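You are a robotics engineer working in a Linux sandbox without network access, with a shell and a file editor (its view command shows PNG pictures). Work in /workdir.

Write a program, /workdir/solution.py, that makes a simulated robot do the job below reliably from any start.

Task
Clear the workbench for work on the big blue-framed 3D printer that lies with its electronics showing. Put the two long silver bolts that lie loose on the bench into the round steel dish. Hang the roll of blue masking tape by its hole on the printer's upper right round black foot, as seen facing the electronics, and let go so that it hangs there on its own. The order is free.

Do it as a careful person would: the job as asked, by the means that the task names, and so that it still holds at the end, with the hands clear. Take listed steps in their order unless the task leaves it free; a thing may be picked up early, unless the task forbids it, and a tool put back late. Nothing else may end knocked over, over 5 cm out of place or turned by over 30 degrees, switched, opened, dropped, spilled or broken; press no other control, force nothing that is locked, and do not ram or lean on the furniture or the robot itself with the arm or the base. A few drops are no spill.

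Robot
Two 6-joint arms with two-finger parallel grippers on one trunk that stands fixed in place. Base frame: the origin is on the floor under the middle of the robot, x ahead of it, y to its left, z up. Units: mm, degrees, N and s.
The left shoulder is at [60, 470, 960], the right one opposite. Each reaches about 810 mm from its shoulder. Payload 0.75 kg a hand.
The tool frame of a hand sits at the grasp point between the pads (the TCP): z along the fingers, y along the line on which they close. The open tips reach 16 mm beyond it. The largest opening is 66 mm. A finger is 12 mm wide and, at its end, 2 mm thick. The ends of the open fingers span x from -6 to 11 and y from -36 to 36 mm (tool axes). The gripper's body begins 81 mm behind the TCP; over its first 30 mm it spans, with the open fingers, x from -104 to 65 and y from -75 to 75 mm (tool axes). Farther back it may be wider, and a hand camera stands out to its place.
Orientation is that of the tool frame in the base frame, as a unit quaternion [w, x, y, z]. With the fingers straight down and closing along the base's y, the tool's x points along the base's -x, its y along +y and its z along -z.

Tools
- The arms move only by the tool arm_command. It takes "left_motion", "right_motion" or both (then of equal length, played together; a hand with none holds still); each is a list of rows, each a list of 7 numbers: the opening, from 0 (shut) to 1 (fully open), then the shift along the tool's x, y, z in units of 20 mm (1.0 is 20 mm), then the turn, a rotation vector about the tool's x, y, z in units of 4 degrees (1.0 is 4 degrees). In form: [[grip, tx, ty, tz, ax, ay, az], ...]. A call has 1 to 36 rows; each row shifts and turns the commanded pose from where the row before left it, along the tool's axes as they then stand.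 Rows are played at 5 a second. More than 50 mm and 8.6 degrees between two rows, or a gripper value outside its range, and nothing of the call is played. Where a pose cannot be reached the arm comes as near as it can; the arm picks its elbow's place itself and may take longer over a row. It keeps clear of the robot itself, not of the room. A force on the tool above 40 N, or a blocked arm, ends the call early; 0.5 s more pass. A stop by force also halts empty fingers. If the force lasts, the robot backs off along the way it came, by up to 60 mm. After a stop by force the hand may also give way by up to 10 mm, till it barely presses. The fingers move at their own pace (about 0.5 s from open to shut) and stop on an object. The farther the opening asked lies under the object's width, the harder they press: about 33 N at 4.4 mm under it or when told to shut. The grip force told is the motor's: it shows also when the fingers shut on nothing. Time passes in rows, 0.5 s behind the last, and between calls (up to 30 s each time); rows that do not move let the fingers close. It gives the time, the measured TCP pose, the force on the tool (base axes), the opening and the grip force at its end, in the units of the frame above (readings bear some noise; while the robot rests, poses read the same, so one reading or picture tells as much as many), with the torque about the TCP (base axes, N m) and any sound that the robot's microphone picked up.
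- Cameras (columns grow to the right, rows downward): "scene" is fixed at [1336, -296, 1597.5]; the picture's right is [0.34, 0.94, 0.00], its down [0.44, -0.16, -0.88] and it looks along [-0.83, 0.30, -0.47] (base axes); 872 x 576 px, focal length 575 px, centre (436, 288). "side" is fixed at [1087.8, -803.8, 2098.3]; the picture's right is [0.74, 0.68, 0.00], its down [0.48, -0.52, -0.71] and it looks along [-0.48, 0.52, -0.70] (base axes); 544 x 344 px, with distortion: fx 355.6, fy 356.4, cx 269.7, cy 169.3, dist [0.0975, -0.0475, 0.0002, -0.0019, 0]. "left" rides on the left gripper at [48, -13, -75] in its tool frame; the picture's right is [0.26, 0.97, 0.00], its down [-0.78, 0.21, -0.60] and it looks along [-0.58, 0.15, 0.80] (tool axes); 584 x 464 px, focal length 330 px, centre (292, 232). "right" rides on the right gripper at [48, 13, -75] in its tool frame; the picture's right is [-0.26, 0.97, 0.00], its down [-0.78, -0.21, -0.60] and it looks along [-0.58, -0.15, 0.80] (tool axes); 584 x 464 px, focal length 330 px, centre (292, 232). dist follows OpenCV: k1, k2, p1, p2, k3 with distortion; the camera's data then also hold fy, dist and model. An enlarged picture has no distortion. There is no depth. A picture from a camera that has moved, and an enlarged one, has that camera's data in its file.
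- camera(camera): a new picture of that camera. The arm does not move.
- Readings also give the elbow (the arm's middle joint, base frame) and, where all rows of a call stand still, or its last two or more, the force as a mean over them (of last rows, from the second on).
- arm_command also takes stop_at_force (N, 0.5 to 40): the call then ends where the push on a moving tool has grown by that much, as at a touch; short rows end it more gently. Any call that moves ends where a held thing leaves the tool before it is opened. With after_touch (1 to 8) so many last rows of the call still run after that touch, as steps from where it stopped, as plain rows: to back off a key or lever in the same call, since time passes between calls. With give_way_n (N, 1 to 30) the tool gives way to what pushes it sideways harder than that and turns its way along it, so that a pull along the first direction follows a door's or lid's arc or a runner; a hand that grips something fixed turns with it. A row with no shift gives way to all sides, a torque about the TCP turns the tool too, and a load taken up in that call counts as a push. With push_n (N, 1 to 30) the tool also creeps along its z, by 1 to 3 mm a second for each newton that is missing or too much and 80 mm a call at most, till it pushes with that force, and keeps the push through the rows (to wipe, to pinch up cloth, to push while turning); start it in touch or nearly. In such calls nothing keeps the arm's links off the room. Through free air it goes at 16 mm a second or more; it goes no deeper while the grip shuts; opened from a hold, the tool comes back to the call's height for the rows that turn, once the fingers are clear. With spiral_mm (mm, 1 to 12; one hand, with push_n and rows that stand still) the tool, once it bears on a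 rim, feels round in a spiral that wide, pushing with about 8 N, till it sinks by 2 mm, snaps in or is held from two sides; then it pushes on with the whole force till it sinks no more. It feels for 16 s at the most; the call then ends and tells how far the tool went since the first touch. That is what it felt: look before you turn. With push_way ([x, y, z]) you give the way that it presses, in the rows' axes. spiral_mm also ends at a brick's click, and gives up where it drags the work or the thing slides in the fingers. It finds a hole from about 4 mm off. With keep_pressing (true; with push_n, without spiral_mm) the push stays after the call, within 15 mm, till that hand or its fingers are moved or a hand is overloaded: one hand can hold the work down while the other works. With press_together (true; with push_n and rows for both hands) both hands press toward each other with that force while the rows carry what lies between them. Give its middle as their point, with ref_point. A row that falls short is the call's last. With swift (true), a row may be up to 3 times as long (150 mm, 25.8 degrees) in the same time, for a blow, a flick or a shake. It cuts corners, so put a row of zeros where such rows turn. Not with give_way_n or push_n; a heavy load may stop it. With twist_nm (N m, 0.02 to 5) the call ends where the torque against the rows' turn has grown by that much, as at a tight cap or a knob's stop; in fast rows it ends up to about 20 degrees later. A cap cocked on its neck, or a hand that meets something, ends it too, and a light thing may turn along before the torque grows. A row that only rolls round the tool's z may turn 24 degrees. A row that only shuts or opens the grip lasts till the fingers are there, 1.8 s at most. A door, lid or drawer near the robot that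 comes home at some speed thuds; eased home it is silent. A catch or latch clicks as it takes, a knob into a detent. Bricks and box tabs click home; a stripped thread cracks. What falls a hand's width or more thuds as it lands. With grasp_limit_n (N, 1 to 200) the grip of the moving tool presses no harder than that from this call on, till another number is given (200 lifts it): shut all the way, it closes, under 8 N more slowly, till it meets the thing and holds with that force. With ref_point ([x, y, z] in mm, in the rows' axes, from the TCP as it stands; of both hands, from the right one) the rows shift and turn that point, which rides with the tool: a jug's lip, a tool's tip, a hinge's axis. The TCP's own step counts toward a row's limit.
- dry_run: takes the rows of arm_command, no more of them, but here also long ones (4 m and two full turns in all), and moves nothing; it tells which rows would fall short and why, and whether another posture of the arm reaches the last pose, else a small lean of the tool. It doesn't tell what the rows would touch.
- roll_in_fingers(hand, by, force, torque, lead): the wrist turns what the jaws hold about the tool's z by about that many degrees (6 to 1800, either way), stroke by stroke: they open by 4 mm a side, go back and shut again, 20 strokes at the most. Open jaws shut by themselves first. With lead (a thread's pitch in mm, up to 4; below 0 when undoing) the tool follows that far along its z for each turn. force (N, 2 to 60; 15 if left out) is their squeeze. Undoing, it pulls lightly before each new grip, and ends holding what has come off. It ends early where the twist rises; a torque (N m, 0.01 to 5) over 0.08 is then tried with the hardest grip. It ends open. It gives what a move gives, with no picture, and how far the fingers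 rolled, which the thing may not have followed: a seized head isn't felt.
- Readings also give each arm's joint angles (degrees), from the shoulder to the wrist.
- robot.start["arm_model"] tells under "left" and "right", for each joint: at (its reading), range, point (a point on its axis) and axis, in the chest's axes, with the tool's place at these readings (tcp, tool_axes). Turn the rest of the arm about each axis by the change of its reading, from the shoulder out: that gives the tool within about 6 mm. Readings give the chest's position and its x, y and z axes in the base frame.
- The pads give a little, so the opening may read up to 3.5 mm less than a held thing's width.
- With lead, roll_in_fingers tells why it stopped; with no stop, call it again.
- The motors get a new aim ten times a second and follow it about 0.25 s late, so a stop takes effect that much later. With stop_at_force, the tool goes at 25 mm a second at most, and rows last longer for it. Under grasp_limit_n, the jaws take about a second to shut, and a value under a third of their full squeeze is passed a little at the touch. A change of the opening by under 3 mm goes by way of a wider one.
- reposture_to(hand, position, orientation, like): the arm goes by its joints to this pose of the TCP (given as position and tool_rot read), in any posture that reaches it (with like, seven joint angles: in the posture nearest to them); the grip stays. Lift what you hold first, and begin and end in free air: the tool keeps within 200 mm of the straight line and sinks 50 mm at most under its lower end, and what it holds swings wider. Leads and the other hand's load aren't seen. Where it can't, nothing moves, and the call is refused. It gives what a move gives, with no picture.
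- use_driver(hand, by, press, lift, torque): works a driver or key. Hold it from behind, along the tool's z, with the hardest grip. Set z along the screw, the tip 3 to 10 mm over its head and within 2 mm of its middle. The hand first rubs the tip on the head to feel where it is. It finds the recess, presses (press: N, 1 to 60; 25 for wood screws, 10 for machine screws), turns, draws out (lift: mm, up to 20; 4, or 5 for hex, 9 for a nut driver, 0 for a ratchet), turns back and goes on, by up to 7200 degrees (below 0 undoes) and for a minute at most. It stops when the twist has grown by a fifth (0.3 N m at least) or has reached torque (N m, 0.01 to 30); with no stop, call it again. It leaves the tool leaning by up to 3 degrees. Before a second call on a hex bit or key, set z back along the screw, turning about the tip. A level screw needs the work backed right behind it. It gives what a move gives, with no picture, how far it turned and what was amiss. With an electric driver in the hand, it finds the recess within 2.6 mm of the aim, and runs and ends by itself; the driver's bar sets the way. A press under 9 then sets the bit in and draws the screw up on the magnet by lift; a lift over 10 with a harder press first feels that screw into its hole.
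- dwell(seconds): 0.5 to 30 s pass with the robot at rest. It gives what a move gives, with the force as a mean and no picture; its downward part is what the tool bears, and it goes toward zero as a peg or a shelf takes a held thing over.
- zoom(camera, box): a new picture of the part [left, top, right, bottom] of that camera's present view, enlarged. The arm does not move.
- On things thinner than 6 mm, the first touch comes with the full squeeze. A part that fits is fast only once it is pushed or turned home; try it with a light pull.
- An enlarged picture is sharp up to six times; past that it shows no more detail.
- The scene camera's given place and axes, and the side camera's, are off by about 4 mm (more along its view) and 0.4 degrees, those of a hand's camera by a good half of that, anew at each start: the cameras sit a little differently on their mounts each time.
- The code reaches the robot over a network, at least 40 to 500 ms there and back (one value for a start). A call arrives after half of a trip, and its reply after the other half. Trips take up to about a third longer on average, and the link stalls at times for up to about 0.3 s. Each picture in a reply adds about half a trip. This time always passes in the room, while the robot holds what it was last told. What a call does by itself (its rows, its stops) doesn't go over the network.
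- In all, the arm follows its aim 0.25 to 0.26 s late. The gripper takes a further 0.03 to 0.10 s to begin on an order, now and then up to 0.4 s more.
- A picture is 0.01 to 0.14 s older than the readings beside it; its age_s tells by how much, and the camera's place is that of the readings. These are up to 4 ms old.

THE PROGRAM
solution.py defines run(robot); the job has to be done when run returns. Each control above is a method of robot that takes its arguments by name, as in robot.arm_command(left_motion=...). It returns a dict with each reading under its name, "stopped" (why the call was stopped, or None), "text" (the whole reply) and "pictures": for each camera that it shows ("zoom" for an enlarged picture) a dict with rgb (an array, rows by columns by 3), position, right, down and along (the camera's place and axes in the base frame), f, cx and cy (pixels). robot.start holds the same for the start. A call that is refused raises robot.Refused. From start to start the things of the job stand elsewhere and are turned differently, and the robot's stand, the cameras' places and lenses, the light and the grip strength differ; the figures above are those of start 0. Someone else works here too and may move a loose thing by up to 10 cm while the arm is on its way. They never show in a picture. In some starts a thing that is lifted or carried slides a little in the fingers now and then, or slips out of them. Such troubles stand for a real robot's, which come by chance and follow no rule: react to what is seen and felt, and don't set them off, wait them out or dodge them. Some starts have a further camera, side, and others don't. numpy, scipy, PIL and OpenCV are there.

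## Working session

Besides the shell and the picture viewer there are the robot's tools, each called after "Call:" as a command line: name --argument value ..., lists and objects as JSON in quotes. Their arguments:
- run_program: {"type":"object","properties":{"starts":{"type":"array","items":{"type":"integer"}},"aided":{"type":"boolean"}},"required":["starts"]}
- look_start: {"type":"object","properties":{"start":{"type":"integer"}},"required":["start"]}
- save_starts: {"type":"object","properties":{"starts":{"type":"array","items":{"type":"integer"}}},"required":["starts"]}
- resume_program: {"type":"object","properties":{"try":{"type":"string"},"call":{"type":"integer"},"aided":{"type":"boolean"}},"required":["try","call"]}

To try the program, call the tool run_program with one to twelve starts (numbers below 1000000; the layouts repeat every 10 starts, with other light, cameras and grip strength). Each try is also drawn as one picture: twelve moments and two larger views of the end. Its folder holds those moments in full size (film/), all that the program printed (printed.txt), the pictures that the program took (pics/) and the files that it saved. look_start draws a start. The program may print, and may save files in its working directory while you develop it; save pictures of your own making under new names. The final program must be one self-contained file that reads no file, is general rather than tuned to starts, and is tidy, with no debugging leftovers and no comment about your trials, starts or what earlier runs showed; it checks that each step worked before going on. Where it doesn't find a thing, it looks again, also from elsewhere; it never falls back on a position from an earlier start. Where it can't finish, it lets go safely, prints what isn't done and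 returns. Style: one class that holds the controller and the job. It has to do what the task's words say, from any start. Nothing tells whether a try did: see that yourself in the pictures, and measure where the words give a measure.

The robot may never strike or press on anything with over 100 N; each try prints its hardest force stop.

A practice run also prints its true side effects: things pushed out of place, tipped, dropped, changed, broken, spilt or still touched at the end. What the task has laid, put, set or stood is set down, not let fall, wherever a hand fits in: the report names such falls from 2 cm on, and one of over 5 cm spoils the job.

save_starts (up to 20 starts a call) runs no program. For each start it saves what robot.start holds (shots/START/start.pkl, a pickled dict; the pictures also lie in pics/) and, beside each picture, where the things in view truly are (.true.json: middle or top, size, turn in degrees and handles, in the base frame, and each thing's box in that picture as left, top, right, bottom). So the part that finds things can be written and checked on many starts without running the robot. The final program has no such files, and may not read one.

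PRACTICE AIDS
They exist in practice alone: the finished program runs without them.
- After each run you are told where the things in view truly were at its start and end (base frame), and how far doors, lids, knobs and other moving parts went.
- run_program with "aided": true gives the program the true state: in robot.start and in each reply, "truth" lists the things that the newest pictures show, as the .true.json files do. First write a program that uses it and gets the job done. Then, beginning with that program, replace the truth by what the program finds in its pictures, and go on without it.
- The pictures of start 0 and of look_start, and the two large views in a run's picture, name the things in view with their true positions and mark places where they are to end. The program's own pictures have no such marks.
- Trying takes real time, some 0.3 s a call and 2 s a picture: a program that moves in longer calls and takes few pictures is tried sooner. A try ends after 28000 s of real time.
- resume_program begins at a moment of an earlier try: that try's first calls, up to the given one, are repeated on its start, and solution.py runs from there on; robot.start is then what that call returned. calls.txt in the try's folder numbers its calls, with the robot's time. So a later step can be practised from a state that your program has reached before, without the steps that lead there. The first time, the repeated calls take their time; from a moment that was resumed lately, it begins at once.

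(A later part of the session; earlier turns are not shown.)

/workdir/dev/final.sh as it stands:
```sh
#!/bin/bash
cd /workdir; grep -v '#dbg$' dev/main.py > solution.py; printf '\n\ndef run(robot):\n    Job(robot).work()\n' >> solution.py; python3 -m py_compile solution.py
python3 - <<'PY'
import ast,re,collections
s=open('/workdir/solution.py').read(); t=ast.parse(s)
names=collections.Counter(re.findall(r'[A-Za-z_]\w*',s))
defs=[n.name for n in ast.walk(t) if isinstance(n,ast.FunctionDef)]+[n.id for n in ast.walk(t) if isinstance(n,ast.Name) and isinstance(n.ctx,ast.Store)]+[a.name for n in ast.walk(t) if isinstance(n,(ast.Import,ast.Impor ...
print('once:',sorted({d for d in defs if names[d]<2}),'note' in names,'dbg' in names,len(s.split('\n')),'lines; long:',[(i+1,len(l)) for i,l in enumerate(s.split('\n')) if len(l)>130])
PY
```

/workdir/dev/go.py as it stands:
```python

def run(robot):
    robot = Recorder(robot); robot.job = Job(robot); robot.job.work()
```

```bash
cd /workdir; sed -n 420,830p dev/main.py
```

```text
def screws_in_dish(picture, dish):
    """Places that dark things cover in the dish, measured from the middle of its floor."""
    colours, seen, places = plane_view(picture, dish_floor(dish), 62.0, 1.0)
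    light, places = np.log(colours.mean(2).astype(np.float32) + 10), places - dish_floor(dish)
    dark = cv2.morphologyEx(light, cv2.MORPH_BLACKHAT, disc(15))
    covered = cv2.morphologyEx((seen & (dark > 0.55)).astype(np.uint8), cv2.MORPH_OPEN, np.ones((3, 3))) > 0
    return places[covered & (np.linalg.norm(places, axis=2) < FLOOR_RADIUS - 4)]


def bolts_in_dish(picture, dish):
    """Long bright rods in the dish, each as its middle from the middle of the floor and its direction."""
    finds, bolts = [], []
    for angle in range(0, 180, 3):
        colours, seen, places = plane_view(picture, dish_floor(dish), 62.0, 0.5, about(2, angle))
        light, places = cv2.blur(np.log(colours.mean(2).astype(np.float32) + 10), (2, 23)), places - dish_floor(dish)
        flank = cv2.erode(light, np.ones((1, 7)))
        ridge = seen * (light - np.maximum(np.roll(flank, 6, 1), np.roll(flank, -6, 1))) * (light > np.median(light) - 0.3)
        score = np.min([np.roll(ridge, rows, 0) for rows in range(-26, 27, 13)], 0) * (np.linalg.norm(places, axis=2) < FLOOR_RADIUS - 5)
        peaks = (score > 0.45) & (score == cv2.dilate(score, np.ones((15, 5))))
        finds += [(value, place, heading(angle)) for value, place in zip(score[peaks], places[peaks])]
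    for value, middle, way in sorted(finds, key=lambda find: -find[0]):
        if all(gap_to_rod(middle[None], *bolt, BOLT_LENGTH / 2)[0] > 4.5 or abs(way @ bolt[1]) < 0.9 for bolt in bolts):
            bolts.append((middle, way))
            note('    rod', value, middle, bearing(way))  #dbg
    return bolts


def leaning(azimuth, lean, flipped=False):
    """Tool axes that lean from straight down toward an azimuth, closing across it. The hand
    camera is on the under side, or on the upper side when flipped."""
    way = heading(azimuth)
    return axes(np.sin(np.radians(lean)) * way - np.cos(np.radians(lean)) * UP, way if flipped else -way)


def nominal_hold(lean, flipped=True, wall=1):
    """Middle and axis of the tape's upper face, in tool axes, when it is grasped at that lean by
    the wall on one side or the other. Leaning fingers reach in less deep, or they wring it round."""
    slant, depth = lean if flipped else -lean, np.interp(lean, [28, 44, 60], [18.0, 12.0, 8.0])
    frame = about(1, 180 - slant)
    return TIP + frame @ [0.6 * depth * np.tan(np.radians(slant)), 46.0 * wall, depth], frame[:, 2]


def way_up(tool):
    """The way, per mm of height, by which a leaning hand comes down to the tape and takes it up."""
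    return UP - 0.3 * heading(bearing(tool[:, 2]))


def viewing(point, way, distance, x):
    """Pose in which the hand camera sees a point along a way, clear of the fingers."""
    tool = axes(way, x) @ axes(GAZE, EX).T
    return point - distance * unit(way) - tool @ CAMERA, tool


def hand_points(opening):
    """Points on the outside of the gripper, in tool axes."""
    fingers = [[2.5 + sx * (6 + 0.3 * d), sy * (opening / 2 + 2 + 0.38 * d), 16 - d]
               for d in (0, 10, 20, 30, 45, 65) for sx in (-1, 0, 1) for sy in (-1, 1)]
    body = [[x, y, -81] for x in (-35, 20) for y in (-75, -40, 0, 40, 75)]
    body += [[x, y, z] for x, z in ((-100, -91), (-104, -115), (-70, -100)) for y in (-24, 0, 24)]
    body += [[55, 13, -66], [65, 13, -81], [0, 0, -140], [0, 0, -200]]
    return np.array(fingers + body, float)


def gap_to_drum(points, centre, radius, top):
    """Least distance of points from an upright cylinder that stands on the bench, if it stands there."""
    if centre is None:
        return np.inf
    out, above = np.linalg.norm((points - centre)[:, :2], axis=1) - radius, points[:, 2] - top
    return np.where((out > 0) & (above > 0), np.hypot(out, above), np.maximum(out, above)).min()


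def gap_to_rod(points, middle, way, half):
    """Distance of each point from a line piece."""
    along = np.clip((points - middle) @ way, -half, half)
    return np.linalg.norm(points - middle - np.outer(along, way), axis=1)


def easing(count):
    """Shares of a move for its rows: it starts briskly and ends gently."""
    return np.sin(np.arange(1, count + 1) / count * np.pi / 2)


class Job:
    """Drives the right arm and does the job with it."""

    def __init__(self, robot):
        self.robot = robot
        start = robot.start
        model = start["arm_model"]["right"]
        points = np.array(model["point"])
        self.shoulder = start["chest position"] + points[1]
        upper = points[3] - points[1]
        self.upper_arm = np.linalg.norm(upper)
        self.forearm = np.linalg.norm(points[5] - points[3])
        self.hand_length = np.linalg.norm(model["tcp"] - points[5])
        self.crook = np.degrees(np.arctan2(upper @ heading(model["at"][0]), upper[2])) - model["at"][1]
        self.limits = np.delete(np.array(model["range"], float), 2, 0)
        self.fixed_cameras = [name for name in ("scene", "side") if name in start["pictures"]]
        self.cameras_in_turn = cycle([*self.fixed_cameras, "right"])
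        self.offsets, self.mount = np.zeros(6), np.zeros(6)
        self.read(start)
        self.home = self.tcp, self.tool
        self.aim, self.lead, self.sense = self.joints, np.array([0, -1.0, 0, 0, 0, 0]), np.ones(6)
        self.grip = FULL_OPENING
        self.dish = self.tape = self.foot = None
        self.bolts, self.tried, self.laid, self.screws = [], [], [], []
        self.lifted = 0
        self.hold = self.source = None
        self.way_back = []

    # Arm

    def read(self, reply):
        w, x, y, z = reply["right_tool_rot"]
        self.told = np.array(reply["right_position"], float), Rotation.from_quat([x, y, z, w]).as_matrix()
        self.opening = reply["right_grip_width"]
        self.locate()

    def locate(self):
        """Works out where the hand truly is from what the motors tell."""
        self.joints = self.joints_for(*self.told)[0] + self.offsets
        self.tcp, self.tool = self.pose_of(self.joints)

    def pose_of(self, joints):
        """TCP and tool axes at six joint angles."""
        base, shoulder, elbow, roll, pitch, twist = joints
        upper = about(2, base) @ about(1, shoulder + self.crook)
        fore = about(2, base) @ about(1, shoulder + elbow)
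        tool = fore @ about(2, roll) @ about(1, pitch) @ about(2, twist)
        return self.shoulder + self.upper_arm * upper[:, 2] + self.forearm * fore[:, 2] + self.hand_length * tool[:, 2], tool

    def joints_for(self, tcp, tool):
        """Joint angles for a pose, elbow up, and how many mm the arm could stretch farther."""
        wrist = tcp - self.hand_length * tool[:, 2] - self.shoulder
        a, b = self.upper_arm, self.forearm
        spare = a + b - np.linalg.norm(wrist)
        span = a + b - max(spare, 0.01)
        base = bearing(wrist)
        rise = np.degrees(np.arctan2(np.hypot(*wrist[:2]), wrist[2]) - np.arccos((a * a + span * span - b * b) / (2 * a * span)))
        bend = 180 - np.degrees(np.arccos((a * a + b * b - span * span) / (2 * a * b)))
        rest = (about(2, base) @ about(1, rise + bend)).T @ tool
        roll, twist = bearing(rest[:, 2]), bearing([-rest[2, 0], rest[2, 1]])
        pitch = np.degrees(np.arccos(np.clip(rest[2, 2], -1, 1)))
        return np.array([base, rise - self.crook, bend + self.crook, roll, pitch, twist]), spare

    def ease(self, tcp, tool):
        """How far a pose is from the arm's limits, in mm of stretch or degrees; below 0 it is past one."""
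        joints, spare = self.joints_for(tcp, tool)
        joints -= self.offsets
        return min(spare, (joints - self.limits[:, 0]).min(), (self.limits[:, 1] - joints).min(), joints[4] - 12)

    def half_slack(self, joints):
        """How far friction lets each joint trail its aim; the shoulder's grows as the arm reaches out."""
        return np.array([0.22, 0.88 + 0.01 * max(joints[1], 0), 0.33, 0.22, 0.27, 0.2])

    def send(self, aims):
        """Leads the commanded pose through joint angles. Gives why the arm was stopped, or None."""
        steps = [self.aim]
        for aim in aims:
            (tcp, tool), (far, turned) = self.pose_of(steps[-1]), self.pose_of(aim)
            count = int(max(np.linalg.norm(far - tcp) / 42, np.linalg.norm(turn_vector(tool.T @ turned)) / 7.5)) + 1
            steps += list(np.linspace(steps[-1], aim, count + 1)[1:])
        for first in range(0, len(steps) - 1, MAX_ROWS):
            part = steps[first:first + MAX_ROWS + 1]
            rows = [[self.grip / FULL_OPENING, *(tool.T @ (far - tcp) / 20).tolist(), *(turn_vector(tool.T @ turned) / 4).tolist()]
                    for (tcp, tool), (far, turned) in pairwise(map(self.pose_of, part))]
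            reply = self.robot.arm_command(right_motion=rows)
            self.read(reply)
            self.aim = self.joints - self.offsets if reply["stopped"] else part[-1]
            if reply["stopped"]:
                note('   STOP', reply['stopped'], reply['right_wrist_force'])  #dbg
                return reply["stopped"]
        return None

    def follow(self, path, touching=False):
        """Leads the joints along a path. Friction holds each one back by its slack, so the aim
        runs ahead of it; how far is learnt from every move that ends in free air. A stop in what
        should be free air interrupts the step."""
        at, aims, run = self.joints, [], np.zeros(6)
        for goal in path:
            moving = abs(goal - at) > 0.08
            sense = np.where(moving, np.sign(goal - at), self.sense)
            if not aims:
                aims.append(at + self.lead + sense * self.half_slack(at))
            run = np.where(sense == self.sense, run, 0) + moving * abs(goal - at)
            at, self.sense = np.where(moving, goal, at), sense
            aims.append(at + self.lead + sense * self.half_slack(at))
        stopped = self.send(aims + aims[-1:])
        if stopped and not touching:
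            raise InterruptedError(stopped)
        if not touching:
            lag, slack = self.aim - self.joints, self.half_slack(self.joints)
            self.lead += 0.4 * (run > 0.7) * (lag - self.sense * slack - self.lead)
            self.lead = np.clip(self.lead, lag - slack - 0.3, lag + slack + 0.3)
        goal = self.pose_of(path[-1])  #dbg
        note('   move', len(aims), 'p', self.tcp, 'err', self.tcp - goal[0], turn_vector(self.tool @ goal[1].T), 'F', self.robot.last['right_wrist_force'], 'w', self.opening, 'q', self.joints.round().astype(int), 't', self.robot.last['t'])  #dbg

    def glide(self, tcp, tool=None, pace=20.0, touching=False):
        """Moves the hand in a straight line, about pace mm a row."""
        swing = np.zeros(3) if tool is None else turn_vector(tool @ self.tool.T)
        count = int(1.3 * max(np.linalg.norm(tcp - self.tcp) / pace, np.linalg.norm(swing) * 3 / pace)) + 2
        self.follow([self.joints_for(self.tcp + (tcp - self.tcp) * t, turn(swing * t) @ self.tool)[0] for t in easing(count)], touching)

    def bring(self, tcp, tool, within=4.0, pace=20.0):
        """Glides to a pose and corrects till the hand is there."""
        for _ in range(3):
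            self.glide(tcp, tool, pace)
            if np.linalg.norm(tcp - self.tcp) <= within:
                break

    def lowest(self, tcp, tool):
        return tcp[2] + (hand_points(self.grip) @ tool[2]).min()

    def swing(self, *stations, pace=35.0):
        """Moves through the stations (TCP, tool axes), evenly in the joints, never dipping between them."""
        path, before = [], self.joints
        for station in stations:
            after = self.joints_for(*station)[0]
            floor = min(self.lowest(*self.pose_of(before)), self.lowest(*station))
            fine = [self.pose_of(joints) for joints in np.linspace(before, after, 11)]
            count = int(10 * max(max(np.linalg.norm(b[0] - a[0]) / pace, np.linalg.norm(turn_vector(b[1] @ a[1].T)) * 5 / pace)
                                 for a, b in pairwise(fine))) + 2
            for t in easing(count + 2) if station is stations[-1] else np.arange(1, count + 1) / count:
                tcp, tool = self.pose_of(before + (after - before) * t)
                path.append(self.joints_for(tcp + max(floor - self.lowest(tcp, tool), 0) * UP, tool)[0])
            before = after
        self.follow(path)

        self.grip = opening
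        if self.send([self.aim] * 3):
            self.send([self.aim] * 3)
        note('   grip', opening, 'w', self.opening, 'p', self.tcp)  #dbg

    # Cameras

    def placed(self, picture):
        """A hand camera's picture with that camera's true place and axes, and the fingers masked."""
        swing = self.tool @ turn(self.mount[:3]) @ self.told[1].T
        lens = self.told[1].T @ (picture["position"] - self.told[0]) + self.mount[3:]
        picture = dict(picture, position=self.tcp + self.tool @ lens, **{k: swing @ picture[k] for k in ("right", "down", "along")})
        return dict(picture, clear=clear_of_fingers(picture, self.tcp, self.tool, self.opening))

    def hand_picture(self, zoom_on=None, half=None):
        """A picture of the hand camera, or the part of it round a point."""
        picture = self.placed(self.robot.camera(camera="right")["pictures"]["right"])
        return picture if zoom_on is None else self.placed(self.enlarged("right", picture, zoom_on, half))

    def enlarged(self, camera, view, centre, half):
        """The part of a camera's view that holds a box of that half size round a point."""
        corners = centre + np.array([[x, y, z] for x in (-1, 1) for y in (-1, 1) for z in (-1, 1)]) * half
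        pixels = project(view, corners)
        size = np.array(view["rgb"].shape[1::-1])
        low, high = np.clip(pixels.min(0), 0, size - 40), np.clip(pixels.max(0), 40, size)
        box = [int(v) for v in (*low, *np.maximum(high, low + 40))]
        return self.robot.zoom(camera=camera, box=box)["pictures"]["zoom"]

    def fixed_picture(self, camera, centre, half):
        picture = self.enlarged(camera, self.robot.start["pictures"][camera], centre, half)
        return dict(picture, clear=np.ones(picture["rgb"].shape[:2], np.float32))

    # Calibration

    def calibration_views(self, count=7):
        """Poses that see the tape from postures as unlike each other as can be."""
        ahead, poses = bearing(self.tape - self.shoulder), []
        for azimuth, lean, spin, distance in product(range(-60, 61, 30), (15, 30, 45), (-150, -60, 20, 90, 150), (230, 290)):
            way = leaning(ahead + azimuth, lean)[:, 2]
            tcp, tool = viewing(self.tape, way, distance, heading(ahead + 180 - spin))
            points = tcp + hand_points(FULL_OPENING) @ tool.T
            if self.ease(tcp, tool) > 12 and points[:, 2].min() > BENCH_Z + 100 and self.room(points) > 60:
                poses.append((tcp, tool))
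        joints = np.array([self.joints_for(*pose)[0] for pose in poses]).reshape(-1, 6)
        scaled = joints * [1, 1, 1, 1, 1, 0.4]
        chosen = [int(np.argmin(joints[:, 5]))] if poses else []
        while 0 < len(chosen) < min(count, len(poses)):
            chosen.append(int(np.linalg.norm(scaled[:, None] - scaled[chosen], axis=2).min(1).argmax()))
        return [poses[k] for k in sorted(chosen, key=lambda k: joints[k, 5])]

    def fit_arm(self, sightings, guess):
        """Fits the joints' offsets, the camera's seat and the tape's place to sightings of the tape,
        each the told joint angles with its middle and axis from the camera. Gives the worst miss."""
        def misses(v):
            seat, result = turn(v[6:9]), []
            for joints, middle, axis in sightings:
                tcp, tool = self.pose_of(joints + v[:6])
                place = tcp + tool @ (CAMERA + v[9:12] + seat @ middle)
                result.append([*(place - [*v[12:], BENCH_Z + TAPE_WIDTH]), *np.degrees(tool @ seat @ axis)[:2]])
            return np.array(result)

        usual = np.r_[np.zeros(12), guess[:2]]
        spread = np.r_[1.2, [3.0] * 5, [0.35] * 3, [2.0] * 3, 10.0, 10.0]
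        values = least_squares(lambda v: np.r_[misses(v).ravel() / 0.7, (v - usual) / spread], usual).x
        self.lead += self.offsets - values[:6]
        self.offsets, self.mount = values[:6], values[6:12]
        self.tape = np.array([*values[12:], BENCH_Z + TAPE_WIDTH])
        self.locate()
        note('  fit', len(sightings), values, 'worst', abs(misses(values)).max(0))  #dbg
        return np.linalg.norm(misses(values)[:, :3], axis=1).max()

    def calibrate(self):
        """The motors' readings are off by some degrees: learns by how much from views of the tape."""
        sightings, worst, guess = [], np.inf, self.tape
        for pose in self.calibration_views():
            self.travel(pose)
            picture = self.hand_picture()
            found = find_tape(picture, self.tape, (110, 110), UP, 15.0, 15.0)
            note('  tape', found and (found[0], found[1] * 57.3, found[2]))  #dbg
            if not found or found[2] < 0.4:
                continue
            if np.linalg.norm(found[0] - self.tape) > (35 if sightings else 70):
                return False
            camera = self.tool @ turn(self.mount[:3])
            sightings.append((self.joints - self.offsets, camera.T @ (found[0] - picture["position"]), camera.T @ found[1]))
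            worst = self.fit_arm(sightings, guess)
        return len(sightings) >= 5 and worst < 3.5

    # Getting about

    def rise(self, height):
        """Lifts the hand, drawing it in a little, till all of it is above a height over the bench."""
        lift = BENCH_Z + height - self.lowest(self.tcp, self.tool)
        if lift > 5:
            self.glide(self.tcp + lift * (UP - 0.3 * heading(bearing(self.tcp - self.shoulder))))

    def travel(self, *stations, pace=35.0):
        """Leaves the bench or the printer's foot by the safe way and goes on through the stations."""
        self.rise(60)
        self.way_back = [station for station in self.way_back if station[0][1] < self.tcp[1] + 20]
        self.swing(*self.way_back, *stations, pace=pace)
        self.way_back = []

    def holds(self):
        return self.grip == 0 and self.opening > 2

    def set_down(self, tool):
        """Lowers what the hand holds onto its place on the bench and lets go once it is there."""
        (place, _, opening), middle = self.source, self.hold[0]
        for depth in (2, 5):
            self.glide(place - depth * UP - tool @ middle, tool, 8.0, touching=True)
            if (self.tcp + self.tool @ middle - place)[2] < 6:
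                return self.set_grip(opening)
        raise InterruptedError("what the hand holds does not come down onto the bench")

    def put_back(self):
        """Sets what the hand holds down level where it was taken from."""
        (place, tool, _), (middle, axis) = self.source, self.hold
        tool = turn(np.degrees(np.cross(tool @ axis, UP))) @ tool
        self.travel((place + 60 * UP - tool @ middle, tool), pace=24.0)
        self.set_down(tool)

    # Finding things

    def overviews(self, height):
        """Pictures of the bench from one place after another, each with the middle and the half
        size of the part that it shows at that height above the bench."""
        self.travel(self.home)
        tiles = [np.array([x, y, BENCH_Z + height]) for x in (440, 660) for y in (-490, -250, -10)]
        for camera in self.fixed_cameras:
            yield [(self.fixed_picture(camera, tile, np.array([170, 180, 10])), tile, (115, 125)) for tile in tiles]
        for tile in tiles:
            pose = self.view_of(tile, 330.0)
            if pose:
                self.swing(pose)
                yield [(self.hand_picture(), tile, (170, 170))]

    def view_of(self, point, distance):
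        """The steepest safe pose that shows a point on the bench to the hand camera."""
        ahead = bearing(point - self.shoulder)
        for lean, side in product(range(10, 61, 5), (0, 20, 40)):
            tcp, tool = viewing(point, leaning(ahead + side, lean)[:, 2], distance, -heading(ahead + side))
            if self.ease(tcp, tool) > 20 and self.room(tcp + hand_points(FULL_OPENING) @ tool.T) > 25:
                return tcp, tool
        return None

    def search(self, name, finder, height):
        """Looks all over the bench for a round thing that stands so high."""
        for views in self.overviews(height):
            finds = [found for found in (finder(picture, tile, half, leeway=1.0) for picture, tile, half in views) if found]
            note('  search', finder.__name__, [(f[0], f[-1]) for f in finds])  #dbg
            best = max(finds, key=lambda found: found[-1], default=None)
            if best and best[-1] > 0.35:
                return best[0]
        raise LookupError(name)

    def search_printer(self):
        """Finds the printer's frame, and from it about where its upper right foot is. Each search
        begins with another camera."""
        middle = np.array([600, 300, BENCH_Z + 220])
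        for camera in islice(self.cameras_in_turn, 3):
            if camera == "right":
                self.travel(viewing(middle - 120 * UP, [0.3, 0.9, -0.35], 800.0, -EX))
                picture = self.hand_picture()
            else:
                self.travel(self.home)
                picture = self.fixed_picture(camera, middle, np.array([450, 500, 260]))
            corner, cover = find_printer(picture)
            note('  printer', camera, corner, cover)  #dbg
            if cover > 0.3:
                return corner + FOOT_FROM_CORNER
        raise LookupError("the printer")

    def loose_bolts(self, picture, middle, half):
        """The bolts on the bench in a picture, without what is in the dish, of the printer or out of reach."""
        return [bolt for bolt in find_bolts(picture, middle, half)
                if np.linalg.norm((bolt[0] - self.shoulder)[:2]) < BOLT_REACH and self.printer_room(bolt[0][None]) > 20
                and np.linalg.norm((bolt[0] - self.dish)[:2]) > FLOOR_RADIUS]

    def search_bolt(self):
        """Looks all over the bench for a loose bolt. A find counts half as much for each go at its
```

```bash
cd /workdir; sed -n 830,1254p dev/main.py
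```

```text
        """Looks all over the bench for a loose bolt. A find counts half as much for each go at its
        place that has come to nothing."""
        worth = lambda bolt: bolt[2] * 0.5 ** sum(np.linalg.norm(bolt[0] - place) < 15 for place in self.tried)
        for views in self.overviews(BOLT_AXIS_HEIGHT):
            self.bolts = sorted((bolt for view in views for bolt in self.loose_bolts(*view)), key=worth, reverse=True)
            note('  search bolts', self.bolts)  #dbg
            if self.bolts and worth(self.bolts[0]) > 0.16:
                self.tried.append(self.bolts[0][0])
                return self.bolts[0][:2]
        self.tried = []
        raise LookupError("a loose bolt")

    def printer_room(self, points):
        """Least distance of points from the printer and the belt ends that stick out of it."""
        if self.foot is None:
            return np.inf
        frame = np.maximum(self.foot[1] - 27 - points[:, 1], self.foot[0] - 10 - points[:, 0]).min()
        return min(frame, *(gap_to_rod(points, self.foot + belt, EY, 50.0).min() - 12 for belt in BELTS_FROM_FOOT))

    def room(self, points):
        """Least distance of points from the printer and the dish."""
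        return min(self.printer_room(points), gap_to_drum(points, self.dish, DISH_RADIUS, BENCH_Z + DISH_HEIGHT))

    # Tape

    def hanging_pose(self, middle, axis):
        """Tool axes for hanging the tape as it is held, and by how many degrees they leave it
        askew: where the arm is too short to hold it square to the foot, it goes on at a slant."""
        square = axes(-EX, UP) @ axes(axis, EY).T

        def worth(choice):
            tool = turn(choice[0] * UP) @ turn(choice[1] * EX) @ square
            poses = [(self.hole_at(gap, drop) - tool @ middle, tool) for gap, drop in ((35, 10), (0, 19))]
            twist = self.joints_for(*poses[0])[0][5]
            return min(*(self.ease(*pose) for pose in poses), 16) * 1.5 - choice[0] - 0.05 * abs(choice[1] + 20) - 99 * (twist < 0)

        askew, roll = max(product(range(0, 31, 2), range(-45, 16, 4)), key=worth)
        return turn(askew * UP) @ turn(roll * EX) @ square, askew

    def hole_at(self, gap, drop):
        """Middle of the tape's near face with its far face a gap from the foot's plate."""
        return self.foot + [FOOT_LENGTH / 2 - TAPE_WIDTH - gap, 0.0, -drop]

    def stations(self, tool):
        """The way from over the bench to beside the foot, round the printer's corner."""
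        return [(np.array([430.0, self.foot[1] - 260, BENCH_Z + 220]), turn(-45 * EX) @ tool),
                (self.foot + [-45, -205, -80], turn(-20 * EX) @ tool)]

    def measure_foot(self):
        """Finds the foot with the hand camera from two sides and crosses the lines of sight."""
        tool = self.hanging_pose(*nominal_hold(35))[0]
        self.travel(*self.stations(tool))
        self.way_back = self.stations(tool)[::-1]
        sights = []
        for azimuth, rise, distance in ((22, -4, 180), (8, 20, 180), (24, 14, 200), (14, 6, 220)):
            way = heading(azimuth) + np.tan(np.radians(rise)) * UP
            poses = [viewing(self.foot, way, distance, turn(roll * EX) @ EY) for roll in range(-60, 1, 10)]
            pose = max(poses, key=lambda p: min(self.ease(*p), 25) - 99 * (self.joints_for(*p)[0][5] < 0))
            if self.ease(*pose) < 3:
                continue
            self.swing(pose)
            picture = self.hand_picture(self.foot, np.array([10, 55, 55]))
            found = find_foot(picture, self.foot, 45.0)
            note('  foot', found, self.ease(*pose))  #dbg
            if found is not None:
                sights.append((found, unit(found - picture["position"])))
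                weights = [np.eye(3) - 0.99 * np.outer(sight, sight) for _, sight in sights]
                self.foot = np.linalg.solve(sum(weights), sum(w @ place for w, (place, _) in zip(weights, sights)))
                if len(sights) > 1 and max(np.linalg.norm(np.cross(self.foot - place, sight)) for place, sight in sights) < 3:
                    note('  FOOT', self.foot)  #dbg
                    return True
        self.foot = self.search_printer()
        return False

    def tape_grasp(self, choices, wanted):
        """Tool axes and hold for taking the tape by its wall, or None. Of the choices (lean,
        flipped, wall) it takes one that has reach and room and is near the wanted lean."""
        ahead, best = bearing(self.tape - self.shoulder), (-np.inf, None)
        for (lean, flipped, wall), side in product(choices, range(-80, 81, 8)):
            tool, hold = leaning(ahead + side, lean, flipped), nominal_hold(lean, flipped, wall)
            tcp = self.tape - tool @ hold[0]
            hand = tcp + hand_points(TAPE_OPENING) @ tool.T
            ease, room = self.ease(tcp, tool), min(self.room(hand + height * way_up(tool)) for height in range(0, 70, 15))
            worth = min(ease, 20) + min(room, 20) - 0.3 * abs(lean - wanted) - 0.05 * abs(side - 24)
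            if min(ease, room, hand[:, 2].min() - BENCH_Z) > 3 and worth > best[0]:
                best = worth, (tool, hold)
                dbg = lean, flipped, wall, side, ease, room  #dbg
        note('  tape grasp', best[0], wanted, *(dbg if best[1] else ['none']))  #dbg
        return best[1]

    def see_tape(self, spread):
        """Looks at the tape with the hand camera. Gives how far it is from where it was thought to be."""
        found = find_tape(self.hand_picture(), self.tape, (spread, spread), leeway=2.0, tilt_leeway=2.0)
        note('  tape', found and (found[0], found[2]))  #dbg
        shift = np.linalg.norm(found[0] - self.tape) if found else np.inf
        self.tape = np.array([*found[0][:2], BENCH_Z + TAPE_WIDTH]) if found else None
        return shift

    def over_tape(self, tool, height):
        return self.tape - tool @ self.hold[0] + height * way_up(tool), tool

    def clear_shift(self, wanted):
        """The shift along the bench, as near the wanted one as can be, after which the gripped
        tape can go up without meeting anything."""
        ring = self.tape + TAPE_RADIUS * spokes(UP, 36)
        load = np.vstack([ring, ring - TAPE_WIDTH * UP, self.tcp + hand_points(self.opening) @ self.tool.T])

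        def worth(shift):
            aside = min(self.room(load + 8 * UP + share * shift) for share in (0.3, 0.6, 1.0))
            above = min(self.room(load + shift + height * way_up(self.tool)) for height in range(0, 100, 10))
            return min(aside, 6) + min(above, 12) + min(self.ease(self.tcp + shift, self.tool), 3) - 0.05 * np.linalg.norm(shift - wanted)

        return max((distance * heading(way) for distance in range(0, 121, 15) for way in range(0, 360, 20)), key=worth)

    def grip_tape(self, wanted):
        """Shuts the fingers on the tape's wall and carries it, just off the bench, out from under
        whatever is above it. Tells whether the hand holds it."""
        self.set_grip(0.0)
        if not 12 < self.opening < 28:
            self.set_grip(TAPE_OPENING)
            return False
        shift = self.clear_shift(wanted)
        note('  spot', shift)  #dbg
        self.source, self.tape = (self.tape + shift, self.tool, TAPE_OPENING), None
        if shift.any():
            self.glide(self.tcp + 10 * UP, pace=8.0)
            self.glide(self.tcp + shift, pace=10.0)
        return self.holds()

    def fetch_tape(self):
        """Sets the tape down nearer, where it lies too far off or too close to the printer for a
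        grasp that can hang it."""
        self.travel(self.view_of(self.tape, 270.0) or self.home)
        if self.see_tape(110) > 40:
            return
        grasp = self.tape_grasp(product((32, 40, 48, 52, 56, 60), (True, False), (1, -1)), 32)
        if grasp is None:
            self.tape = None
            raise LookupError("a grasp that reaches the tape")
        (tool, self.hold), self.grip = grasp, TAPE_OPENING
        self.travel(self.over_tape(tool, 70))
        for height in (30, 0):
            self.bring(*self.over_tape(tool, height), within=5.0, pace=12.0)
        if self.grip_tape(80 * heading(bearing(self.shoulder - self.tape))):
            self.set_down(self.tool)

    def pick_tape(self):
        """Takes the tape up, looking again all the way down: as upright as can be, since it then
        slides least in the fingers, but leaning enough to reach the foot. Tells whether the hand holds it."""
        grasp = self.tape_grasp(product(range(24, 45, 4), [True], [1]), 24 + self.hanging_pose(*nominal_hold(20))[1])
        if grasp is None:
            self.fetch_tape()
            return False
        (tool, self.hold), self.grip = grasp, TAPE_OPENING
        self.travel(self.over_tape(tool, 95))
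        for height, spread, tolerance in ((32, 110, 25), (0, 40, 12)):
            if self.see_tape(spread) > tolerance:
                return False
            self.bring(*self.over_tape(tool, height), within=5.0, pace=12.0)
        if self.see_tape(20) > 12 or not self.grip_tape(np.zeros(3)):
            return False
        self.glide(self.tcp + 85 * way_up(tool), pace=10.0)
        return self.holds()

    def measure_hold(self):
        """Looks how the tape sits in the fingers now, since it creeps in them."""
        middle, axis = self.hold
        lean = np.degrees(np.arctan2(axis[0], -axis[2]))
        self.hold = find_held_tape(self.hand_picture(), self.tcp, self.tool, lean, (middle - TIP) @ axis) or self.hold

    def thread_tape(self):
        """Carries the held tape to the foot and seats it there. Tells whether to let go."""
        pose = lambda gap, drop: (self.hole_at(gap, drop) - tool @ self.hold[0], tool)
        self.measure_hold()
        tool, askew = self.hanging_pose(*self.hold)
        if askew > MAX_ASKEW:
            return False
        way = self.stations(tool)
        self.way_back = way[::-1]
        self.swing(*way, (pose(50, 6)[0] - 15 * EY, tool), pace=24.0)
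        for _ in range(3):
            self.measure_hold()
            tool, askew = self.hanging_pose(*self.hold)
            if askew > MAX_ASKEW:
                return False
            touch = PLATE_HALF_WIDTH * np.tan(np.radians(askew))
            note('  askew', askew, self.ease(*pose(0, 19)))  #dbg
            self.way_back = [pose(45, 8), *way[::-1]]
            self.bring(*pose(touch + 24, 9), within=5.0, pace=10.0)
            self.measure_hold()
            self.glide(*pose(touch + 7, 11), pace=6.0)
            self.measure_hold()
            self.glide(*pose(touch - 3, 17), pace=4.0, touching=True)
            self.glide(*pose(touch - 3, 22), pace=4.0, touching=True)
            self.measure_hold()
            off = self.tcp + self.tool @ self.hold[0] - self.hole_at(touch, 19)
            note('  off', off)  #dbg
            if not self.holds() or (off[0] > -5 and abs(off[1]) < 9 and off[2] < 6):
                self.way_back = way[::-1]
                return True
            self.glide(*pose(45, 8), pace=8.0)
        return False

    def tape_hangs(self):
        """Tells whether the hand camera sees the tape hang from the foot, stepping back if it must."""
        for step in ([-50, -12, 0], [-30, -25, -10]):
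            self.glide(self.tcp + step, pace=8.0)
            self.robot.dwell(seconds=2.0)
            found = find_tape(self.hand_picture(), self.hole_at(2, 19), (20, 20), -EX, 6.0, 10.0)
            note('  hung', found and (found[0] - self.hole_at(0, 19), found[1] * 57.3, found[2]))  #dbg
            if found and found[2] > 0.3 and np.linalg.norm(found[0] - self.hole_at(2, 19)) < 14:
                return True
        return False

    def hang_tape(self):
        """One go at hanging the tape. Tells whether it hangs on its own."""
        if self.tape is None:
            self.tape = self.search("the tape", find_tape, TAPE_WIDTH)
        if not (self.pick_tape() and self.thread_tape()):
            return False
        self.set_grip(32.0)
        self.set_grip(52.0)
        return self.tape_hangs()

    # Bolts

    def inspect_dish(self):
        """Looks down into the dish for its place and for what lies in it."""
        for _ in range(4):
            if self.dish is None:
                self.dish = self.search("the dish", find_dish, DISH_HEIGHT)
            guess, pose = self.dish, self.view_of(self.dish, 270.0)
            self.travel(pose or self.home)
            found = find_dish(self.hand_picture(), guess, (110, 110))
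            note('  dish', found)  #dbg
            self.dish = found[0] if found else None
            if found and np.linalg.norm(self.dish - guess) < 25:
                picture = self.hand_picture(self.dish - 15 * UP, np.array([62, 62, 15]))
                self.screws, self.laid = screws_in_dish(picture, self.dish), bolts_in_dish(picture, self.dish)
                return
        raise LookupError("the dish")

    def bolt_grasp(self, middle, way):
        """Where the fingertips take a bolt, the tool axes and the opening. The hand leans along
        the bolt, as it must to reach into the dish, and keeps clear of what lies about."""
        others = [bolt for bolt in self.bolts if np.linalg.norm(bolt[0] - middle) > 6]
        ahead, floor = bearing(self.dish - self.shoulder), dish_floor(self.dish)
        needed = next((lean for lean in (16, 22) if self.ease(floor - leaning(ahead, lean) @ TIP, leaning(ahead, lean)) > 30), 28)
        best = -np.inf, None
        for azimuth, lean, tilt, slide, opening in product(bearing(way) + np.array([0, 180]), (10, 16, 22, 28, 34),
                                                           (0, -12, 12, -24, 24), (0, -9, 9), (26, 18)):
            tool = turn(tilt * way) @ leaning(azimuth, lean)
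            tip = np.array([*(middle + slide * way)[:2], BENCH_Z - ((hand_points(5.0) - TIP) @ tool[2]).min()])
            points = tip + (hand_points(opening) - TIP) @ tool.T
            room = min(self.room(points), gap_to_drum(points, self.tape, TAPE_RADIUS, BENCH_Z + TAPE_WIDTH), 8,
                       *(max(gap_to_rod(points, *bolt[:2], BOLT_LENGTH / 2).min() - 4, 1) for bolt in others))
            ease = min(self.ease(tip + lift * UP - tool @ TIP, tool) for lift in (0, 60))
            twist = self.joints_for(tip - tool @ TIP, tool)[0][5]
            worth = (2 * room + 0.5 * min(ease, 28) + 3 * min(ease, 8) - 0.3 * abs(lean - needed) - 0.25 * abs(tilt)
                     - 0.3 * abs(slide) + 0.25 * opening - 0.02 * abs(twist))
            if ease > 1 and room > 0 and worth > best[0]:
                best = worth, (tip, tool, opening)
                dbg = azimuth, lean, tilt, slide, opening, room, ease, needed  #dbg
        note('  grasp', *dbg) if best[1] else None  #dbg
        return best[1]

    def pick_bolt(self, middle, way):
        """Takes a bolt up, looking again on the way down. Tells whether the hand holds it."""
        for _ in range(6):
            grasp = self.bolt_grasp(middle, way)
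            if grasp is None:
                return False
            tip, tool, self.grip = grasp
            lined_up = (np.linalg.norm(np.cross(tip - self.tcp - self.tool @ TIP, tool[:, 2])) < 25
                        and np.linalg.norm(turn_vector(tool @ self.tool.T)) < 25)
            if lined_up:
                self.bring(tip + 22 * UP - tool @ TIP, tool, pace=15.0)
            else:
                self.travel((tip - tool @ (TIP + 90 * UP), tool))
            self.bolts = self.loose_bolts(self.hand_picture(), middle, (120, 120))
            note('  bolts', self.bolts)  #dbg
            if not self.bolts:
                return False
            found = min(self.bolts, key=lambda bolt: np.linalg.norm(bolt[0] - middle))
            steady = np.linalg.norm(found[0] - middle) < 8 and abs(found[1] @ way) > 0.96
            tip, middle, way = tip + found[0] - middle, *found[:2]
            if steady and lined_up:
                break
        else:
            return False
        for depth in (2, 5):
            if self.lowest(self.tcp, self.tool) > BENCH_Z + 3:
                self.glide(tip - depth * UP - tool @ TIP, tool, 6.0, touching=True)
        self.set_grip(0.0)
        self.source = middle, self.tool, grasp[2]
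        self.hold = self.tool.T @ (middle - self.tcp) * [1, 0, 1], self.tool.T @ UP
        if not 2 < self.opening < 10:
            self.set_grip(grasp[2])
        self.glide(self.tcp + 64 * UP, pace=12.0)
        return self.holds()

    def bolt_place(self):
        """Tool axes and the bolt's middle, from the middle of the dish's floor, for laying the
        held bolt where neither it nor the fingers touch the wall or what lies there already."""
        floor, rim = dish_floor(self.dish), DISH_HEIGHT - FLOOR_HEIGHT - BOLT_AXIS_HEIGHT
        rod = np.linspace(-1, 1, 16)[:, None] * BOLT_LENGTH / 2
        things = cKDTree(np.vstack([-99 * UP, *self.screws, *(middle + rod * way + 2 * side * np.cross(UP, way)
                                                              for middle, way in self.laid for side in (-1, 1))]))
        lean = np.degrees(np.arctan2(-self.hold[1][0], -self.hold[1][2]))
        hand = hand_points(RELEASE_OPENING) - self.hold[0]
        crowding = lambda *gaps: 10 * np.exp(-np.array(gaps) / 3).sum()

        def bolt_crowding(middle, way):
            bolt, pads = middle + rod * way, middle + np.outer([-1, 1], np.cross(UP, way)) * (RELEASE_OPENING / 2 + 2)
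            return crowding(FLOOR_RADIUS - 2 - np.linalg.norm(bolt, axis=1).max(), things.query(bolt)[0].min() - 5, things.query(pads)[0].min())

        best = np.inf, None
        for azimuth, side in product(range(0, 360, 10), (-1, 1)):
            way = heading(azimuth)
            middles = [side * radius * np.cross(UP, way) + slide * way for radius in range(0, 38, 3) for slide in (0, -4, 4, -8, 8)]
            middle = min(middles, key=lambda place: bolt_crowding(place, way))
            for tilt, pitch in product(range(-10, 31, 10), (0, -8, 8)):
                tool = turn(side * tilt * way) @ leaning(azimuth, lean + pitch)
                points = middle + hand @ tool.T
                wall = FLOOR_RADIUS + (DISH_RADIUS - 3 - FLOOR_RADIUS) * np.clip(points[:, 2] / rim, 0, 1)
                inside = np.maximum(wall - np.linalg.norm(points[:, :2], axis=1), points[:, 2] - rim).min()
                pose = floor + middle - tool @ self.hold[0], tool
                ease, twist = self.ease(*pose), self.joints_for(*pose)[0][5]
                cost = (bolt_crowding(middle, way) + crowding(inside, (ease - 8) / 2) + 0.03 * abs(tilt)
                        + 0.2 * abs(pitch) + 0.01 * abs(twist))
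                if ease > 3 and cost < best[0]:
                    best = cost, (tool, middle)
                    dbg = dict(az=azimuth, mid=middle[:2], tilt=tilt, pitch=pitch, lean=lean, ease=ease, inside=inside, bolt=things.query(middle + rod * way)[0].min() - 3, pads=things.query(points[:6])[0].min(), end=FLOOR_RADIUS - np.linalg.norm(middle + rod * way, axis=1).max())  #dbg
        note('  place', best[0], dbg)  #dbg
        return best[1]

    def lay_bolt(self):
        """Lays the held bolt on the dish's floor, once it has seen the dish still in its place."""
        for _ in range(3):
            place = self.bolt_place()
            if place is None:
                return
            tool, middle = place
            above = lambda height: dish_floor(self.dish) + middle + height * UP - tool @ self.hold[0]
            self.travel((above(46) - middle, tool), pace=28.0)
            centre, agree = fit_dish(self.hand_picture(), self.dish)
            note('  dish', centre, agree)  #dbg
            if agree > 0.45 and np.linalg.norm((centre - self.dish)[:2]) < 8:
                break
            self.inspect_dish()
        else:
            return
        self.glide(above(38), tool, 10.0)
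        for height in (2, -2):
            if self.tcp[2] > above(6)[2]:
                self.glide(above(height), tool, 8.0, touching=True)
        if self.tcp[2] < above(14)[2]:
            self.set_grip(RELEASE_OPENING)
        self.glide(self.tcp + 55 * unit(UP - tool[:, 2]), pace=10.0)

    def stow_bolt(self):
        """One go at putting a loose bolt into the dish. Tells whether all of them lie there."""
        self.inspect_dish()
        if min(len(self.laid), self.lifted) >= BOLT_COUNT:
            return True
        if self.pick_bolt(*self.search_bolt()):
            self.lifted += 1
            self.tried.pop()
            self.lay_bolt()
        return False

    # The job

    def attempt(self, step, tries):
        """Repeats a step till it tells that it worked, or has twice searched in vain. What a
        failed go leaves in the hand is put back."""
        searches = 2
        while tries and searches:
            tries -= 1
            try:
                if self.holds():
                    self.put_back()
                if step():
                    return True
            except (InterruptedError, self.robot.Refused) as trouble:
                print("Interrupted:", trouble)
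            except LookupError as missing:
                print("Not found:", missing)
                searches -= 1
        return False

    def prepare(self):
        """Finds the printer, the dish and the tape, and calibrates the arm. The printer's place
        is then corrected by as much as the tape's was."""
        if self.foot is None:
            self.foot = self.search_printer()
        if self.dish is None:
            self.dish = self.search("the dish", find_dish, DISH_HEIGHT)
        self.tape = guess = self.search("the tape", find_tape, TAPE_WIDTH)
        if not self.calibrate():
            return False
        self.foot = self.foot + (self.tape - guess) * [1, 1, 0]
        return True

    def park(self):
        """Takes the open hand back to where it started."""
        self.rise(60)
        self.grip = FULL_OPENING
        self.travel(self.home)
        return True

    def work(self):
        self.attempt(self.prepare, 4)
        self.attempt(self.stow_bolt, 10)
        hung = self.foot is not None and self.attempt(self.measure_foot, 4) and self.attempt(self.hang_tape, 10)
        stowed = self.attempt(self.stow_bolt, 4) or len(self.laid) >= BOLT_COUNT
        if not self.attempt(self.park, 3):
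            self.set_grip(max(self.grip, TAPE_OPENING))
            print("Not done: the arm could not go back to its place.")
        if not hung:
            print("Not done: the tape is not seen to hang on the printer's upper right foot.")
        if not stowed:
            print(f"Not done: only {len(self.laid)} of {BOLT_COUNT} bolts are seen in the dish.")
        if hung and stowed:
            print("Done: both bolts lie in the dish and the tape hangs on the foot.")
```

```bash
cd /workdir; cp dev/main.py dev/main_before_tidy.py; cat dev/ed.py; grep -n 'wrap(' dev/main.py dev/rec.py dev/go.py; dev/final.sh; awk 'length>125 {print NR": "length": "$0}' solution.py
```

```text
s=open('/workdir/dev/main.py').read()
def rep(a,b):
    global s
    assert s.count(a)==1,(s.count(a),a)
    s=s.replace(a,b)
def cut(a,b,new):
    global s
    assert s.count(a)==1,(s.count(a),a)
    i=s.index(a); j=s.index(b,i) if b else len(s)
    s=s[:i]+new+s[j:]
def save(): open('/workdir/dev/main.py','w').write(s)
dev/main.py:49:def wrap(degrees, period=360.0):
once: ['__init__', 'wrap'] False False 1232 lines; long: [(199, 141), (285, 138), (409, 133), (437, 137), (583, 131), (617, 136), (655, 132), (853, 131), (924, 138), (1120, 144), (1125, 132)]
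32: 126: FINGER_SECTIONS = ((17.0, (-4.5, 9.5), (-1.0, 3.5)), (-30.0, (-24.0, 18.0), (2.0, 24.0)), (-50.0, (-31.0, 28.0), (3.0, 30.0)))
199: 141:         values = least_squares(lambda v: np.r_[misses(v), 3 * v[2] / leeway, 3 * v[3:] / tilt_leeway], values, loss="soft_l1", max_nfev=15).x
285: 138:         best = minimize(lambda v: 0.002 * v[2] ** 2 - cover(v, image), best, method="Nelder-Mead", options={"initial_simplex": simplex}).x
342: 126:         shank, gleam = strip(0, 2.5), max((strip(aside, 1.5) for aside in range(-4, 5)), key=lambda cells: grey[cells].mean())
401: 129:             total += (clear * np.clip(step_between(image, before, after) / contrast - 0.3, -0.5, 2)).sum() / max(clear.sum(), 12)
409: 133:             "initial_simplex": np.vstack([fit, fit + np.diag(spread * width / 6)]), "xatol": 0.1, "fatol": 0.002}).x for fit in fits]
437: 137:         score = np.min([np.roll(ridge, rows, 0) for rows in range(-26, 27, 13)], 0) * (np.linalg.norm(places, axis=2) < FLOOR_RADIUS - 5)
557: 129:         rise = np.degrees(np.arctan2(np.hypot(*wrist[:2]), wrist[2]) - np.arccos((a * a + span * span - b * b) / (2 * a * span)))
583: 131:             rows = [[self.grip / FULL_OPENING, *(tool.T @ (far - tcp) / 20).tolist(), *(turn_vector(tool.T @ turned) / 4).tolist()]
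617: 136:         self.follow([self.joints_for(self.tcp + (tcp - self.tcp) * t, turn(swing * t) @ self.tool)[0] for t in easing(count)], touching)
636: 127:             count = int(10 * max(max(np.linalg.norm(b[0] - a[0]) / pace, np.linalg.norm(turn_vector(b[1] @ a[1].T)) * 5 / pace)
655: 132:         picture = dict(picture, position=self.tcp + self.tool @ lens, **{k: swing @ picture[k] for k in ("right", "down", "along")})
853: 131:             return min(*(self.ease(*pose) for pose in poses), 16) * 1.5 - choice[0] - 0.05 * abs(choice[1] + 20) - 99 * (twist < 0)
886: 126:                 if len(sights) > 1 and max(np.linalg.norm(np.cross(self.foot - place, sight)) for place, sight in sights) < 3:
924: 138:             return min(aside, 6) + min(above, 12) + min(self.ease(self.tcp + shift, self.tool), 3) - 0.05 * np.linalg.norm(shift - wanted)
1056: 130:         needed = next((lean for lean in (16, 22) if self.ease(floor - leaning(ahead, lean) @ TIP, leaning(ahead, lean)) > 30), 28)
1120: 144:             return crowding(FLOOR_RADIUS - 2 - np.linalg.norm(bolt, axis=1).max(), things.query(bolt)[0].min() - 5, things.query(pads)[0].min())
1125: 132:             middles = [side * radius * np.cross(UP, way) + slide * way for radius in range(0, 38, 3) for slide in (0, -4, 4, -8, 8)]
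```

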